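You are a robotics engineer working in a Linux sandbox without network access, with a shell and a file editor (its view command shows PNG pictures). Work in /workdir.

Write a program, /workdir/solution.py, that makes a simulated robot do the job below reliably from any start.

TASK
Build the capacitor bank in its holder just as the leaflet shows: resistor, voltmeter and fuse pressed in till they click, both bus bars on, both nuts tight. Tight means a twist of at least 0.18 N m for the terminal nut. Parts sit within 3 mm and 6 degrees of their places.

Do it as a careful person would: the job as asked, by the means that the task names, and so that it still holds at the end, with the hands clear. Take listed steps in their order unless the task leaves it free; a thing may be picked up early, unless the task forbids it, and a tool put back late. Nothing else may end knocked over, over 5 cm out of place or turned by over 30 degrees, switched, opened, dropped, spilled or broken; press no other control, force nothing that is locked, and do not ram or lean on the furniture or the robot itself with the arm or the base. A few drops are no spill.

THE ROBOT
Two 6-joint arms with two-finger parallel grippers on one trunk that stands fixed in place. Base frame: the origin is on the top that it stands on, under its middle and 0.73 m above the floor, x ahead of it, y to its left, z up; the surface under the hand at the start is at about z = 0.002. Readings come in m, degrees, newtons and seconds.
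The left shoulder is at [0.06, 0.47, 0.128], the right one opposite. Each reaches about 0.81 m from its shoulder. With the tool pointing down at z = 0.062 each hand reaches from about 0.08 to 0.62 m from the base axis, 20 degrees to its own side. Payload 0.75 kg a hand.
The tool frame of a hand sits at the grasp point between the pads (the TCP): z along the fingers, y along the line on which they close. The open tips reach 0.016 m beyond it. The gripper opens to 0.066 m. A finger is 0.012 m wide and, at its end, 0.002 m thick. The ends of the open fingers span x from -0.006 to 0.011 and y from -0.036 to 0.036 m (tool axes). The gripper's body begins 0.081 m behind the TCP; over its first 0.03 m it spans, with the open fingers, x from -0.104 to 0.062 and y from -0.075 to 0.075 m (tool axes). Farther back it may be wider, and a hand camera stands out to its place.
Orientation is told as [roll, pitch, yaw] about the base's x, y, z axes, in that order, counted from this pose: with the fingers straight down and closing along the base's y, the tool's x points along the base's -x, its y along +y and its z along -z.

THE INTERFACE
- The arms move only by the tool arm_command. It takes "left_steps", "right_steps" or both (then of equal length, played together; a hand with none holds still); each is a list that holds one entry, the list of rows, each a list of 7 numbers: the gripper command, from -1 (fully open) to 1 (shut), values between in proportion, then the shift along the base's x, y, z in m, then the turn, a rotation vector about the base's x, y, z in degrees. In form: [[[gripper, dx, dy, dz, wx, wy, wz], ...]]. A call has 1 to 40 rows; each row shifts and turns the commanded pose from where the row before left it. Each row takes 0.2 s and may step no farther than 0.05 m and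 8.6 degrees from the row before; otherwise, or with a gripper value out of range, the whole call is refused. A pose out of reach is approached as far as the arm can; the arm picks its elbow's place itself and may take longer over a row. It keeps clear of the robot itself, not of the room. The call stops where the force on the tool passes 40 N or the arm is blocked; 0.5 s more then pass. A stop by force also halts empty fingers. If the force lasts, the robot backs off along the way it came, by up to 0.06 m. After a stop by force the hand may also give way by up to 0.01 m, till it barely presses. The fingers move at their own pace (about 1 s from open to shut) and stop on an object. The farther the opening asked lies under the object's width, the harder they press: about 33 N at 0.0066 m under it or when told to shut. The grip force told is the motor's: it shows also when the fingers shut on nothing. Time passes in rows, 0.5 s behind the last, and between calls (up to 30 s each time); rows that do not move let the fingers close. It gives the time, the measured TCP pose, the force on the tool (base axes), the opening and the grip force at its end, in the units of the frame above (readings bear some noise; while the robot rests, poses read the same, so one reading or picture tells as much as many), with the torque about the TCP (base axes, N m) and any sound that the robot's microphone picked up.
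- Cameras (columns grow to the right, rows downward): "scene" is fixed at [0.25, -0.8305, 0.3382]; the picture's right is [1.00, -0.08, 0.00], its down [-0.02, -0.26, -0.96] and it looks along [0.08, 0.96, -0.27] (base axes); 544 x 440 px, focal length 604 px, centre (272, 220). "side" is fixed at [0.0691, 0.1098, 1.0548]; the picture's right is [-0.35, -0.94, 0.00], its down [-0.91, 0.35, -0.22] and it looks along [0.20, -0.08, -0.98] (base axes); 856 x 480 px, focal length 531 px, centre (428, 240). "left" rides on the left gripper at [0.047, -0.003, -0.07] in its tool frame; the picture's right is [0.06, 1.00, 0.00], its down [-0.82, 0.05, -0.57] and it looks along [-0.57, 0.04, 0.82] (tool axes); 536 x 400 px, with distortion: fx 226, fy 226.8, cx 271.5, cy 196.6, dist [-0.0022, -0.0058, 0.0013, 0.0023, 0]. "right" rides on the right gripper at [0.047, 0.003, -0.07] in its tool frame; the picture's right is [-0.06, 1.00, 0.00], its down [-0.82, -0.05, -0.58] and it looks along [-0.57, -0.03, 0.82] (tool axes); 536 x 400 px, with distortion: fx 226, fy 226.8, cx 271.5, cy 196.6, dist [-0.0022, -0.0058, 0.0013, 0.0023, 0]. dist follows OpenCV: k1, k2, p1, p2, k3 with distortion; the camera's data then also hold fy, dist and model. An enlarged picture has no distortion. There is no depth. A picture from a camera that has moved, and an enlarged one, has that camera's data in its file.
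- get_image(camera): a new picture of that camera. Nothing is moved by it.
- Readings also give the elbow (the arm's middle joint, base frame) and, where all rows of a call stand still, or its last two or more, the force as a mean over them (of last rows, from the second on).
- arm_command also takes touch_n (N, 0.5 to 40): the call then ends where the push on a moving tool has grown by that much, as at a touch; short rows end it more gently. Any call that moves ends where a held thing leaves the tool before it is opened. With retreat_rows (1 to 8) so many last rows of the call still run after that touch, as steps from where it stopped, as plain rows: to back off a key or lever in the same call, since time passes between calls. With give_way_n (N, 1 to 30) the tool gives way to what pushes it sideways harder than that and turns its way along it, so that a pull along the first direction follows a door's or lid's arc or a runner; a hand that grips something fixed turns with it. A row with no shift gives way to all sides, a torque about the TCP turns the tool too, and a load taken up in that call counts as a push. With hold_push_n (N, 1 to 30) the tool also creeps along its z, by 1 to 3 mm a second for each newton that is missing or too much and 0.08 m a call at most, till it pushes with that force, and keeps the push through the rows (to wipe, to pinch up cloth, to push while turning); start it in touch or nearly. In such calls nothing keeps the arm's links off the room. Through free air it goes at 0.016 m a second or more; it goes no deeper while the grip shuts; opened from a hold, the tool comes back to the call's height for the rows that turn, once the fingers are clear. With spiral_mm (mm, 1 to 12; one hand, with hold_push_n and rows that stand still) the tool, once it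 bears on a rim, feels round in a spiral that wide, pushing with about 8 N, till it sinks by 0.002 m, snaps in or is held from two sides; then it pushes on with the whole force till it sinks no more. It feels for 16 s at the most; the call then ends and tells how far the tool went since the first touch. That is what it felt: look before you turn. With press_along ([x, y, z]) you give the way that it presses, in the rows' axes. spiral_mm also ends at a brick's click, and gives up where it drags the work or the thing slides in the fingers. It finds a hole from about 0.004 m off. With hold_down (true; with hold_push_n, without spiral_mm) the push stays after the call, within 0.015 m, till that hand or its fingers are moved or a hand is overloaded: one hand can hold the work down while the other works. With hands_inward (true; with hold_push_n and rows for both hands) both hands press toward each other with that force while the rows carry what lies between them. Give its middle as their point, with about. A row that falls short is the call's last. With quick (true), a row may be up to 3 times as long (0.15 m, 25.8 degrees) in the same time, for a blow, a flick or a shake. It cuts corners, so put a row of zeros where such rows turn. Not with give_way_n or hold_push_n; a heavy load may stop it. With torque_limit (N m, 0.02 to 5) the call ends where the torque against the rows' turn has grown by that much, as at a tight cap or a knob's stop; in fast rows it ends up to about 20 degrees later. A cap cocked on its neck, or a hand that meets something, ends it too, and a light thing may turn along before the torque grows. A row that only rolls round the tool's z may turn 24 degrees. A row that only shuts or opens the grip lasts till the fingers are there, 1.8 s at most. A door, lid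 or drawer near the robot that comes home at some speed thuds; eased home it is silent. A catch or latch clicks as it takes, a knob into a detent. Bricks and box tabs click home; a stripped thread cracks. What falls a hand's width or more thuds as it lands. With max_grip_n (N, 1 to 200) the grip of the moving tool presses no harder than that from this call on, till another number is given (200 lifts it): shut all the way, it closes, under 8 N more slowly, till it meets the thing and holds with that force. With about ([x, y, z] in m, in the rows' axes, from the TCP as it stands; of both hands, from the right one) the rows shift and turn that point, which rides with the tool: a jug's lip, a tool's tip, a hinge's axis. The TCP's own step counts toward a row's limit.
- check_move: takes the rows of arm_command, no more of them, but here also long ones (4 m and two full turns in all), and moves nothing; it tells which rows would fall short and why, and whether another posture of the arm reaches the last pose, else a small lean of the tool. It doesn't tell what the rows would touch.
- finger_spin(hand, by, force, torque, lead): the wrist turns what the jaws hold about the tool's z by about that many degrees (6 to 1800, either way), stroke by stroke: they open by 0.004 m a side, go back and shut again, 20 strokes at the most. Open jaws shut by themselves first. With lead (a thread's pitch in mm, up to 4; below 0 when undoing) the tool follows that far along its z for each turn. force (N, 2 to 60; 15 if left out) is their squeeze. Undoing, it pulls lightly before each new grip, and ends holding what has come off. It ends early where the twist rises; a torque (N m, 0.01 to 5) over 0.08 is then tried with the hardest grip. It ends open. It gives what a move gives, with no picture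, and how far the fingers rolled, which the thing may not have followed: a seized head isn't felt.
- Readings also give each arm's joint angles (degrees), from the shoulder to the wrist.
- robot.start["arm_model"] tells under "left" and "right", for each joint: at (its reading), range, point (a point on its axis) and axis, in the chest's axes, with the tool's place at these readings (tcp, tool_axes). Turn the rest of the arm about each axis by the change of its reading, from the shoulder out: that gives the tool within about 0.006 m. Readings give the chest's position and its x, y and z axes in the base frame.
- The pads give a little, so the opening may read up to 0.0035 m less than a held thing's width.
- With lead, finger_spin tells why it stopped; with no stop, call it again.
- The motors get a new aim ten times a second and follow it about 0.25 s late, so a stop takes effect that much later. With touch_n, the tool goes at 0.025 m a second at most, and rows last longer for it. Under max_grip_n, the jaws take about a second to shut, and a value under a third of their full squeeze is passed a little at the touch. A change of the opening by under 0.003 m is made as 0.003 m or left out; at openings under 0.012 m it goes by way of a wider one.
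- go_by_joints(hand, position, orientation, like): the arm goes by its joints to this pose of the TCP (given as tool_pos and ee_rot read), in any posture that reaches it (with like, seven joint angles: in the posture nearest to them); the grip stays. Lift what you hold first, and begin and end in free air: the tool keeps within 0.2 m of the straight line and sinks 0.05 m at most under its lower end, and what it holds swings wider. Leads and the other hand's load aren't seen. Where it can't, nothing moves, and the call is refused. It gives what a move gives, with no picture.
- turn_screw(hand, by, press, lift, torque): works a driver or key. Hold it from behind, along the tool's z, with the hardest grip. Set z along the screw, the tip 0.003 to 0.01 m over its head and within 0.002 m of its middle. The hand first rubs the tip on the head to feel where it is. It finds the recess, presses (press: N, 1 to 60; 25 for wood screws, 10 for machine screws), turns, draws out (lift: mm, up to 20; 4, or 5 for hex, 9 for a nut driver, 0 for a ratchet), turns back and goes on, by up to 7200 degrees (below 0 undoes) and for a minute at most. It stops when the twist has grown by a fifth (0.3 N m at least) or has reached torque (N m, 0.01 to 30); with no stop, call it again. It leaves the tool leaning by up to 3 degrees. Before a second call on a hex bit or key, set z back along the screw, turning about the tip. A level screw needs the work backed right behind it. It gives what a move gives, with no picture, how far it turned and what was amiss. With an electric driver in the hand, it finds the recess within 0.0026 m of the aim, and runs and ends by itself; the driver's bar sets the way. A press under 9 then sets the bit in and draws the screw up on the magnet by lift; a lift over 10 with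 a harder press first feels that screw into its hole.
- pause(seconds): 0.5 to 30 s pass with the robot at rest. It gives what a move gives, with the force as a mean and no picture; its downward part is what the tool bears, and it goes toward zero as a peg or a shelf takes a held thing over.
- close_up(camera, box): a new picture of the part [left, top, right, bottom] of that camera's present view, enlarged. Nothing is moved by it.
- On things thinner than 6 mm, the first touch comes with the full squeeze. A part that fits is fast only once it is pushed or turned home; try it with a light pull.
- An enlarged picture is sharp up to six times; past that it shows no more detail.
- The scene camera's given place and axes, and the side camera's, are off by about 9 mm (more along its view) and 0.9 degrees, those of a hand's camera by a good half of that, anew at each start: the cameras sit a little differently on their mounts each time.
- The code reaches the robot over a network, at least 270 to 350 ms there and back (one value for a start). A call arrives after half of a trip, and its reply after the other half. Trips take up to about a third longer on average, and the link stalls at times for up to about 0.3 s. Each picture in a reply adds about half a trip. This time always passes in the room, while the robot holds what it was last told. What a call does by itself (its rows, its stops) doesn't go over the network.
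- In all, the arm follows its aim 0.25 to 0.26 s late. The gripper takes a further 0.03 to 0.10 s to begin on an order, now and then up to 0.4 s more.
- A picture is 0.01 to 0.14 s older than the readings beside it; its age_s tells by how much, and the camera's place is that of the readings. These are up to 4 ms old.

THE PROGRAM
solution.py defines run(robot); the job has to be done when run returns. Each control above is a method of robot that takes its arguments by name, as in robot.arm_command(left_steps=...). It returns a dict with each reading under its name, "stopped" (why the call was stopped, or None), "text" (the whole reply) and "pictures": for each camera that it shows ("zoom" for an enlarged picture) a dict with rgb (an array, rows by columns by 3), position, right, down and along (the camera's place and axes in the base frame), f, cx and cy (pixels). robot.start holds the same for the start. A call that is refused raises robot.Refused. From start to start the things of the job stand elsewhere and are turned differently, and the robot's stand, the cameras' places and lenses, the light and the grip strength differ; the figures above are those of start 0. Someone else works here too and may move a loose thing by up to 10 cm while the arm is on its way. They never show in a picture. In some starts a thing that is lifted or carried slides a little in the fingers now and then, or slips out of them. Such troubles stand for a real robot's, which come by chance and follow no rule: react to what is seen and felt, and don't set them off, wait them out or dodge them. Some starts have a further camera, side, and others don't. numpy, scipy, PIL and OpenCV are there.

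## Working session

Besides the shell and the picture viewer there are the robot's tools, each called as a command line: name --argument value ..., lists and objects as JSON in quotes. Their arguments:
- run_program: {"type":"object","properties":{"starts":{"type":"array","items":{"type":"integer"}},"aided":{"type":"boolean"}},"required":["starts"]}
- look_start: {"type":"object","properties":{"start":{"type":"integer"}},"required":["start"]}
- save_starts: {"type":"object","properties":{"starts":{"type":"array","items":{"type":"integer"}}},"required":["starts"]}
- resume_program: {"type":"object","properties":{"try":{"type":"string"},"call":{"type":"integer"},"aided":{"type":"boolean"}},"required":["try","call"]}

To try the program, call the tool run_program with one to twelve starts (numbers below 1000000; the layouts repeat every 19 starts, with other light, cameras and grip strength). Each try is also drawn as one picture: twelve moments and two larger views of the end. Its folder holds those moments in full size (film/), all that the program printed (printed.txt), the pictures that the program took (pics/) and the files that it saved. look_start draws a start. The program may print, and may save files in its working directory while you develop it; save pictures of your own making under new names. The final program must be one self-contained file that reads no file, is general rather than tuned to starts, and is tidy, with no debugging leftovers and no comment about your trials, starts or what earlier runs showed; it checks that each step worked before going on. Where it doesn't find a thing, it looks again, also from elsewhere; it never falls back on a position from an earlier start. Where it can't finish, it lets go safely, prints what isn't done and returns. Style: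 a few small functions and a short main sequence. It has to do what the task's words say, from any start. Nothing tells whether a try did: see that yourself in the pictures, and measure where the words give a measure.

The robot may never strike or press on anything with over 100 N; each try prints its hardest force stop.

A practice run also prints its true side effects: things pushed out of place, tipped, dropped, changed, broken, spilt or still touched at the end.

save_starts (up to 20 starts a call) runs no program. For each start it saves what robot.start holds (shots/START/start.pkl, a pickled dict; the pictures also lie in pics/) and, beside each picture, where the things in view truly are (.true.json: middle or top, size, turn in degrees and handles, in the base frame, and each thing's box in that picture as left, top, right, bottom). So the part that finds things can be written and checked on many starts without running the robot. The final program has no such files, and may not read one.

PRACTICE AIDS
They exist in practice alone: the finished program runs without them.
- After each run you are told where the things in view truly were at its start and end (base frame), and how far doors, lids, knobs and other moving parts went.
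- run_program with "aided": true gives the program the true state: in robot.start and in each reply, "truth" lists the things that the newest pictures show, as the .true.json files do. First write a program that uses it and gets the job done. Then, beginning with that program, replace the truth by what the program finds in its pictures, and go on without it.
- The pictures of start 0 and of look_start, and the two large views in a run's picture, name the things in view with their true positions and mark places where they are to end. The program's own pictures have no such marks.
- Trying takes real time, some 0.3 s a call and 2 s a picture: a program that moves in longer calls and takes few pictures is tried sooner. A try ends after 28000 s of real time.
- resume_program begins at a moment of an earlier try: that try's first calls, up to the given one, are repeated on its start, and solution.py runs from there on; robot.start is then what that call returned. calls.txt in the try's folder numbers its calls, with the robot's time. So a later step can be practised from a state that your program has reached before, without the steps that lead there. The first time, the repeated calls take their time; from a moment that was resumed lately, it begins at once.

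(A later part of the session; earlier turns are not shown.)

View /workdir/pics/a.png

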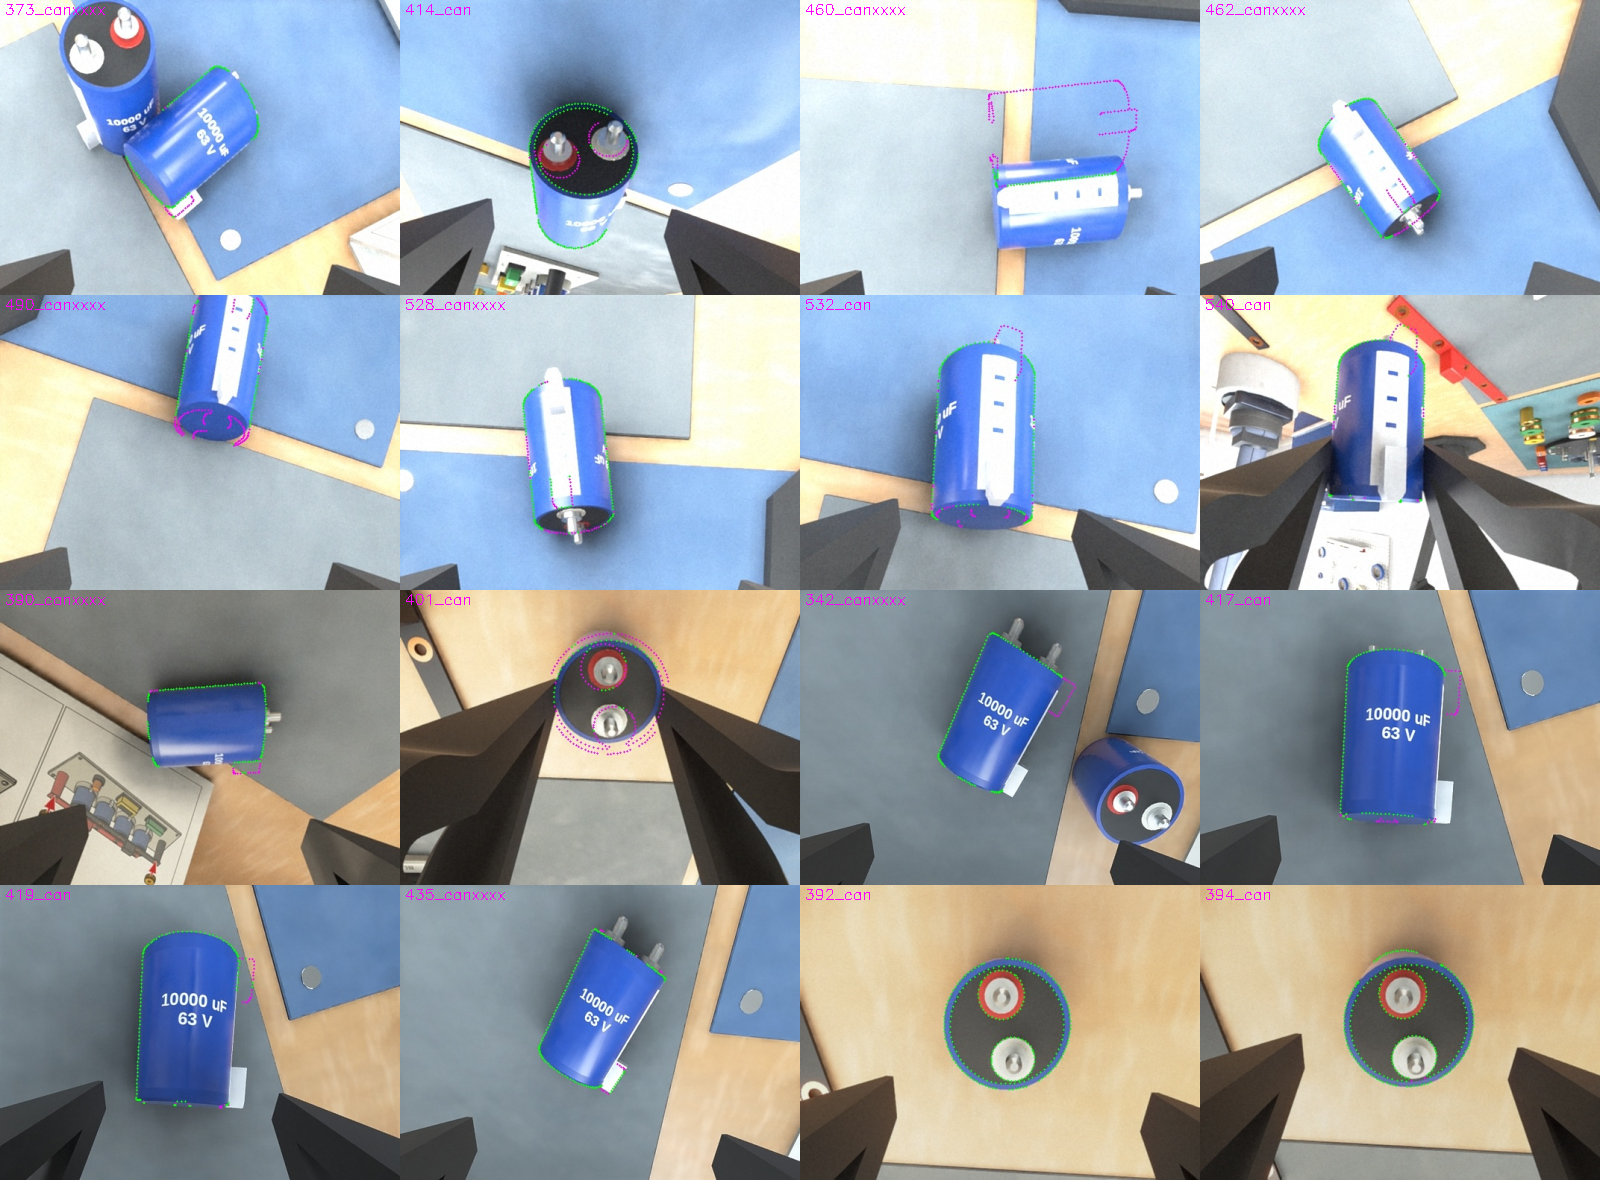

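```bash
cd /workdir; F='likest\|trim miss\|look_into\|place_seen\|CHECKP\| roll \|opening 3'; echo == 122; awk '/MOVE nut/{n++} n>=2' runs/027_start122/log.txt | cut -c1-200 | grep -v "$F" | head -70; echo == 127; awk '/INDUCED DROP fuse/{p=1} p' runs/027_start127/log.txt | cut -c1-200 | grep -v "$F" | head -60
```

```text
== 122
[657 1269.4] MOVE nut cost 0.2 right lean 1>0 width 28 from [ 383.2 -267.2   11.1] to [383.4 -74.   76.3] place 1
[659 1276.4]   fit look_at nut share 0.79 moved [-0.4  0.3 -1.1 -0.2  0.1  0. ] at [ 383.  -266.9    1.1]
[661 1279.0]   fit look_at nut share 0.91 moved [-0.1  0.3  0.9 -1.   0.1  0.4] at [ 382.8 -266.6    2. ]
[667 1288.6]     opening 0 -> 26.2 force 33.2 tool moved [-0.1 -0.1  0.   0.  -0.1  0.1]
[669 1290.4]   fit check_hold nut share 0.97 moved [ 0.1 -0.2  0.1 -0.7 -0.4 -0. ] at [ 380.7 -268.1   21.9]
[669 1290.4] held [ 0.8 -0.1 -1.6 -0.2 -0.9  0. ] 0.0262
[671 1300.0]   fit check_hold nut share 0.97 moved [ 0.  -0.   0.3 -0.3 -0.6  0. ] at [383.2 -73.1 107.5]
[671 1300.0] held [ 0.9 -0.2 -1.8 -0.5 -1.3 -0. ] 0.0262
[674 1303.3]   fit check_hold nut share 0.97 moved [-0.   0.   0.   0.1 -0.4  0. ] at [386.1 -73.  103.2]
[674 1303.3] held [ 1.  -0.2 -1.9 -0.4 -1.4 -0. ] 0.0262
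[683 1315.6]   pushed False [0.3 5.9]
[688 1332.6]     opening 0 -> 26.2 force 33.2 tool moved [-0.6 -1.1 -0.2  0.  -0.1 -0.3]
[694 1353.7]     opening 0 -> 26.2 force 32.7 tool moved [-0.2 -0.8 -0.   0.2 -0.2 -0.4]
[701 1374.3]     opening 0 -> 26.2 force 33.2 tool moved [-0.  -0.4 -0.1  0.  -0.  -0. ]
[708 1394.1]     opening 0 -> 26.2 force 33.1 tool moved [ 0.  -0.1  0.  -0.  -0.   0.1]
[715 1413.4]     opening 0 -> 26.2 force 33.0 tool moved [ 0.3 -0.3 -0.4  0.  -0.  -0. ]
[721 1433.5]     opening 0 -> 26.2 force 33.4 tool moved [ 0.5 -0.5 -0.1  0.1  0.2  0.1]
[728 1456.1]     opening 0 -> 26.2 force 33.5 tool moved [ 0.2  0.3 -0.2  0.   0.  -0.2]
[729 1457.8]    * arm_command stopped in row 3 (right hand): the torque grew by the amount asked; the commanded pose is now the measured one stopped in row 3 (right hand): the torque grew by the amoun
[733 1463.1]     opening 0 -> 26.2 force 32.5 tool moved [ 0.1  0.4  0.  -0.1  0.1 -0.1]
[742 1478.9]     opening 0 -> 26.2 force 32.8 tool moved [-0.1  0.3  0.1 -0.  -0.   0.1]
[752 1496.8]     opening 0 -> 26.2 force 33.4 tool moved [0.2 0.5 0.  0.1 0.  0.2]
[761 1512.2] INTO nut [ 0.5 -0.1 -1.6 -0.9 -1.1 -0.2] foot -1.1 (array([382., -75.,  85.]), [(-31.0, 0)])
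[761 1512.2] RESULT [ 0.  -0.3  0.7  0.1 -0.1  0.1] (array([382., -75.,  85.]), [(-31.0, 0)]) goal [383.4 -74.   85.3]
[761 1512.2] MOVE nut cost 2.2 right lean 10>10 width 28 from [218.6 -82.3  10.5] to [245.    0.    1.1] place None
[763 1516.8]   fit look_at nut share 0.98 moved [-1.6  0.5  1.8  0.2  1.2  0.1] at [217.  -81.8   3.3]
[765 1519.2]   fit look_at nut share 0.97 moved [ 0.   0.1 -0.1 -0.   1.2  0.3] at [217.  -81.7   3.2]
[771 1528.3]     opening 0 -> 26.2 force 33.5 tool moved [-0.1  0.1  0.1 -0.   0.   0. ]
[772 1530.2]       TRUTH terminal nut [214. -84.  31.] 177.0 1
[773 1530.2]   fit check_hold nut share 0.99 moved [ 0.   0.2 -0.6  0.5 -0.6  0. ] at [214.9 -83.1  22.4]
[773 1530.2] held [-0.1 -0.   0.1  0.5  0.1 -0.1] 0.0262
[775 1534.5]       TRUTH terminal nut [ 181. -207.    9.] 163.0 180
[775 1534.5]    * arm_command None heard: thud
[776 1536.1]     opening 0 -> 0.0 force 24.0 tool moved [ 0.  -0.1 -0.   0.   0.  -0.3]
[776 1536.1] INDUCED DROP nut 0.54 [219.8 -74.3 132.4]
[776 1536.1] TROUBLE Trouble('induced drop') hand [219.8 -74.3 132.4] opening 0.0 truth (array([ 181., -207.,    9.]), [(163.0, 180)])
[782 1551.2] GLIMPSES nut (0.32,-0.31) (0.60,-0.05)
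[784 1556.6]   fit examine nut share 0.25 moved [-5.8 -0.2  0.2  0.9 -4.6  0. ] at [ 328.8 -311.    14.7]
[784 1556.6]   fit examine nut share 0.20 moved [ 2.5 -0.1  0.7  0.  -0.2 -0. ] at [ 343.7 -324.9   14.7]
[784 1556.6]   fit examine nut share 0.39 moved [  4.6   0.8   0.9   0.1 -11.5  -0. ] at [ 339.2 -326.1   15.7]
[784 1556.6]   fit examine nut share 0.24 moved [ 0.3  1.1  0.1  0.6  0.1 -0. ] at [ 347.2 -321.9   15.9]
[784 1556.6]   fit examine nut share 0.39 moved [ 0.5  0.8  0.6  0.3  0.5 -0. ] at [ 339.5 -325.7   16.5]
[784 1556.6] EXAMINE nut [ 331.6 -311.2   13.5] -> NO
[786 1564.0]   fit examine nut share 0.25 moved [ 0.6 -0.1  1.1 -0.1  0.1 -0. ] at [616.8 -63.7  14.8]
[786 1564.0]   fit examine nut share 0.29 moved [ 4.   0.3 11.9 -0.6 15.8  0.1] at [605.7 -67.7  15.1]
[786 1564.0]   fit examine nut share 0.21 moved [-0.5 -1.5  0.2 -0.  -0.6  0. ] at [616.7 -65.6  13.4]
[786 1564.0]   fit examine nut share 0.20 moved [ 0.6  0.6  0.7 -0.3  0.4  0. ] at [613.  -58.6  15.5]
[786 1564.0]   fit examine nut share 0.36 moved [ 6.8  0.9  5.8 -0.2 -7.9  0. ] at [605.  -75.9  16.1]
[786 1564.0] EXAMINE nut [599.1 -53.5  14. ] -> NO
[800 1597.1] GLIMPSES nut (0.32,-0.32) (0.18,-0.21) (0.32,-0.32) (0.60,-0.04)
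[802 1603.2]   fit examine nut share 0.23 moved [ 5.3 -0.5 -0.  -0.1  3.9  0. ] at [ 338.7 -307.6   14.4]
[802 1603.2]   fit examine nut share 0.23 moved [-1.5  0.6  0.  -0.4 -1.  -0. ] at [ 325.9 -321.7   15.4]
[802 1603.2]   fit examine nut share 0.23 moved [ 2.3 -0.  -1.5  0.1 16.1 -0. ] at [ 338.1 -307.4   14.8]
[802 1603.2]   fit examine nut share 0.24 moved [ -2.5  -0.2  -0.7  -0.1 -12.1  -0. ] at [ 324.  -322.9   14.6]
[802 1603.2]   fit examine nut share 0.22 moved [-0.7  0.1  0.1 -0.4 -0.1 -0. ] at [ 323.8 -322.8   14.8]
[802 1603.2] EXAMINE nut [ 329.1 -314.3   14.1] -> NO
[804 1608.2]   fit examine nut share 0.88 moved [ 0.6  0.3  3.4 -0.4  0.1  0.2] at [ 182.2 -206.2   15.7]
[804 1608.2]   fit examine nut share 0.52 moved [ 1.  -0.7 -2.2 -0.6 -0.1  0.1] at [ 182.1 -206.3   -1.2]
[804 1608.2]   fit examine nut share 0.29 moved [-0.7 -0.4  0.1  0.7 -0.2  0. ] at [ 170.3 -203.5   14.5]
[804 1608.2]   fit examine nut share 0.32 moved [-0.2 -0.5  0.   0.4  0.4  0.1] at [ 171.3 -200.8   14.4]
[804 1608.2]   fit examine nut share 0.88 moved [ 0.   0.   0.2 -0.4 -0.   0.1] at [ 182.2 -206.2   15.4]
[804 1608.2] EXAMINE nut [ 182.  -205.3    8.6] -> [ 182.2 -206.3    6.4] 0 [-0.  0. -1.] (array([ 181., -207.,    9.]), [(163.0, 180)])
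[804 1608.2] MISSING []
[805 1616.0] END cpu 167 rss 816
== 127
[243  522.9] INDUCED DROP fuse 0.9 [284.9 -39.7 138.1]
[243  522.9] TROUBLE Trouble('induced drop') hand [284.9 -39.7 138.1] opening 0.0 truth (array([250., -16.,  14.]), [(37.0, 90)])
[244  524.5]     opening 28 -> 28.1 force 0.1 tool moved [ 0.2  0.5 -0.6  0.1  0.  -0.1]
[249  534.7] GLIMPSES fuse (0.33,-0.31) (0.37,0.40)
[251  539.1]   fit examine fuse share 0.23 moved [0.4 1.2 0.4 0.1 0.  0. ] at [ 331.4 -308.7    1.4]
[251  539.1]   fit examine fuse share 0.26 moved [ 0.3  0.1 -0.3  0.  -0.2 -0. ] at [ 329.5 -294.5   10.1]
[251  539.1]   fit examine fuse share 0.26 moved [ 0.4  0.3 -0.9 -0.4  0.   0. ] at [ 335.3 -295.1   10.3]
[251  539.1]   fit examine fuse share 0.30 moved [-0.1 -0.1 -0.5 -0.   0.   0. ] at [ 340.7 -297.7    9.9]
[251  539.1]   fit examine fuse share 0.24 moved [0.4 1.1 0.7 0.1 0.2 0. ] at [ 331.5 -308.3    2.1]
[251  539.1] EXAMINE fuse [ 327.4 -307.3   18.1] -> NO
[254  549.3]   fit examine fuse share 0.18 moved [-0.2  0.  -0.2 -0.  -0.   0. ] at [332.4 395.9  10. ]
[254  549.3]   fit examine fuse share 0.20 moved [-0.   0.2 -1.1  0.7  1.3  0. ] at [365.1 396.3  10.2]
[254  549.3]   fit examine fuse share 0.22 moved [  5.   -0.   -3.   -0.2 -15.7  -0. ] at [329. 396.  10.]
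[254  549.3]   fit examine fuse share 0.20 moved [  2.6  -0.1   8.5  -0.6 -13.   -0. ] at [356.  396.3   9.9]
[254  549.3]   fit examine fuse share 0.19 moved [ 0.1 -0.1 -0.5 -0.4  0.9  0. ] at [333.4 396.    9.8]
[254  549.3] EXAMINE fuse [355.9 393.3  12.3] -> NO
[267  576.6] GLIMPSES fuse (0.33,-0.31) (0.32,-0.31) (0.60,-0.06)
[269  582.1]   fit examine fuse share 0.30 moved [-0.7  2.2  0.8 -0.7  0.5  6.6] at [ 322.4 -308.8    1.8]
[269  582.1]   fit examine fuse share 0.26 moved [ 3.2  0.2 -2.3 -0.6 -7.9 -0. ] at [ 335.5 -338.9   10.2]
[269  582.1]   fit examine fuse share 0.22 moved [-0.  -0.3  0.4 -0.4 -0.1 -0. ] at [ 341.5 -331.8    9.7]
[269  582.1]   fit examine fuse share 0.30 moved [ 4.8  1.   0.8 -1.3 -8.7 -0.1] at [ 347.8 -311.4   11. ]
[269  582.1]   fit examine fuse share 0.32 moved [-0.1  1.8  1.6 -0.5  0.6 -0. ] at [ 321.8 -308.     3.4]
[269  582.1] EXAMINE fuse [ 325.  -313.3   16.6] -> NO
[271  588.0]   fit examine fuse share 0.26 moved [ 1.2 -0.1  4.  -0.8 20.2  0.2] at [593.6 -76.4   9.9]
[271  588.0]   fit examine fuse share 0.29 moved [-7.  -0.8  7.7 -0.4 20.7  0.1] at [583.6 -69.8   9.2]
[271  588.0]   fit examine fuse share 0.32 moved [-5.5 -0.5 12.8 -0.1 20.3 -0. ] at [579.6 -73.8   9.5]
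[271  588.0]   fit examine fuse share 0.31 moved [ 6.2 -0.6 -4.1 -0.  -8.   0. ] at [603.5 -82.8   9.4]
[271  588.0]   fit examine fuse share 0.58 moved [ 1.4 -3.1  2.  -0.5  7.8 -0.1] at [581.5 -75.4   6.3]
[271  588.0] EXAMINE fuse [593.9 -74.8   8.9] -> NO
[289  625.8] GLIMPSES fuse (0.35,-0.31) (0.44,-0.27) (0.49,-0.26) (0.34,-0.27) (0.32,-0.32) (0.26,-0.32) (0.25,-0.31) (0.33,-0.31)
[291  631.7]   fit examine fuse share 0.31 moved [ 0.5  1.4  0.6 -0.9 -0.4 -0. ] at [ 335.1 -311.9    1.6]
[291  631.7]   fit examine fuse share 0.27 moved [-0.3  0.4 -0.4 -0.1  0.3 -0. ] at [ 345.9 -301.5   10.4]
[291  631.7]   fit examine fuse share 0.29 moved [ 0.1 -0.1 -0.6  0.1  0.1 -0. ] at [ 349.4 -306.6    9.9]
[291  631.7]   fit examine fuse share 0.28 moved [ 0.4 -0.3 -0.1  0.4 -0.4 -0. ] at [ 341.1 -298.4    9.7]
[291  631.7]   fit examine fuse share 0.32 moved [-4.9 -4.   0.1 -1.1  0.6  0. ] at [ 330.1 -316.9    1.7]
[291  631.7] EXAMINE fuse [ 335.5 -314.3   10.3] -> NO
[293  636.7]   fit examine fuse share 0.21 moved [-0.1  0.4 -1.1 -0.2 -0.4  0. ] at [ 447.2 -269.6   10.4]
[293  636.7]   fit examine fuse share 0.19 moved [ 0.1  0.3  0.1 -0.7  1.3  0. ] at [ 408.4 -269.9   10.3]
[293  636.7]   fit examine fuse share 0.16 moved [  0.4  -0.   -3.2   1.  -13.8   0.1] at [ 405.8 -276.2   10. ]
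[293  636.7]   fit examine fuse share 0.19 moved [ 10.7  -0.5  -8.2  -0.4 -12.9  -0.1] at [ 455.2 -274.9    9.5]
[293  636.7]   fit examine fuse share 0.21 moved [-0.3  0.4 -1.  -0.1 -0.1  0. ] at [ 447.3 -269.8   10.8]
[293  636.7] EXAMINE fuse [ 427.6 -266.4    9.5] -> NO
[295  640.6]   fit examine fuse share 0.20 moved [-15.1   0.2  -9.4  -0.9  13.6   0.1] at [ 442.8 -274.6   10.2]
[295  640.6]   fit examine fuse share 0.21 moved [-2.2 -0.5 -1.9 -0.6  1.2 -0. ] at [ 453.3 -268.8    9.5]
[295  640.6]   fit examine fuse share 0.19 moved [ 13.9  -0.3  -8.6  -0.3 -12.6  -0. ] at [ 498.6 -273.8    9.7]
[295  640.6]   fit examine fuse share 0.19 moved [ 1.8 -0.7 -0.1 -0.2 -0.4  0. ] at [ 487.3 -268.4    9.3]
[295  640.6]   fit examine fuse share 0.20 moved [-1.   0.5 -2.5 -0.1  0.2  0. ] at [ 440.8 -274.8   10.7]
[295  640.6] EXAMINE fuse [ 477.5 -256.6    9.6] -> NO
[297  645.0]   fit examine fuse share 0.21 moved [-0.4  0.6 -0.9 -0.2 -0.4  0. ] at [ 362.6 -269.6   10.6]
[297  645.0]   fit examine fuse share 0.19 moved [ 0.2  0.2 -0.1 -0.6  1.4 -0. ] at [ 329.5 -269.8   10.2]
[297  645.0]   fit examine fuse share 0.20 moved [  6.6  -0.4   7.2  -0.5 -13.   -0.1] at [ 356.5 -274.5    9.6]
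[297  645.0]   fit examine fuse share 0.20 moved [ 1.2  0.2  6.2  0.2 16.4 -0.1] at [ 356.5 -274.9   10.2]
[297  645.0]   fit examine fuse share 0.21 moved [-0.4  0.6 -0.8 -0.1 -0.1  0. ] at [ 363.  -269.9   11.2]
[297  645.0] EXAMINE fuse [ 356.  -266.6   10. ] -> NO
[299  650.7]   fit examine fuse share 0.27 moved [-0.7  0.9  0.7 -0.3  0.2 -0. ] at [ 321.6 -313.1    1.7]
[299  650.7]   fit examine fuse share 0.23 moved [ 0.6  0.4 -5.3  0.2  0.4  0. ] at [ 350.  -331.7   10.4]
[299  650.7]   fit examine fuse share 0.20 moved [-0.7 -0.4 -6.  -0.2 -4.1  0. ] at [ 346.3 -337.     9.6]
[299  650.7]   fit examine fuse share 0.23 moved [ 0.4  0.3 -6.1  0.  -0.   0. ] at [ 352.7 -326.1   10.3]
[299  650.7]   fit examine fuse share 0.30 moved [-0.8  0.6  0.5  0.  -0.5 -0.1] at [ 320.7 -313.5    2.3]
[299  650.7] EXAMINE fuse [ 319.9 -319.7   16.3] -> NO
```

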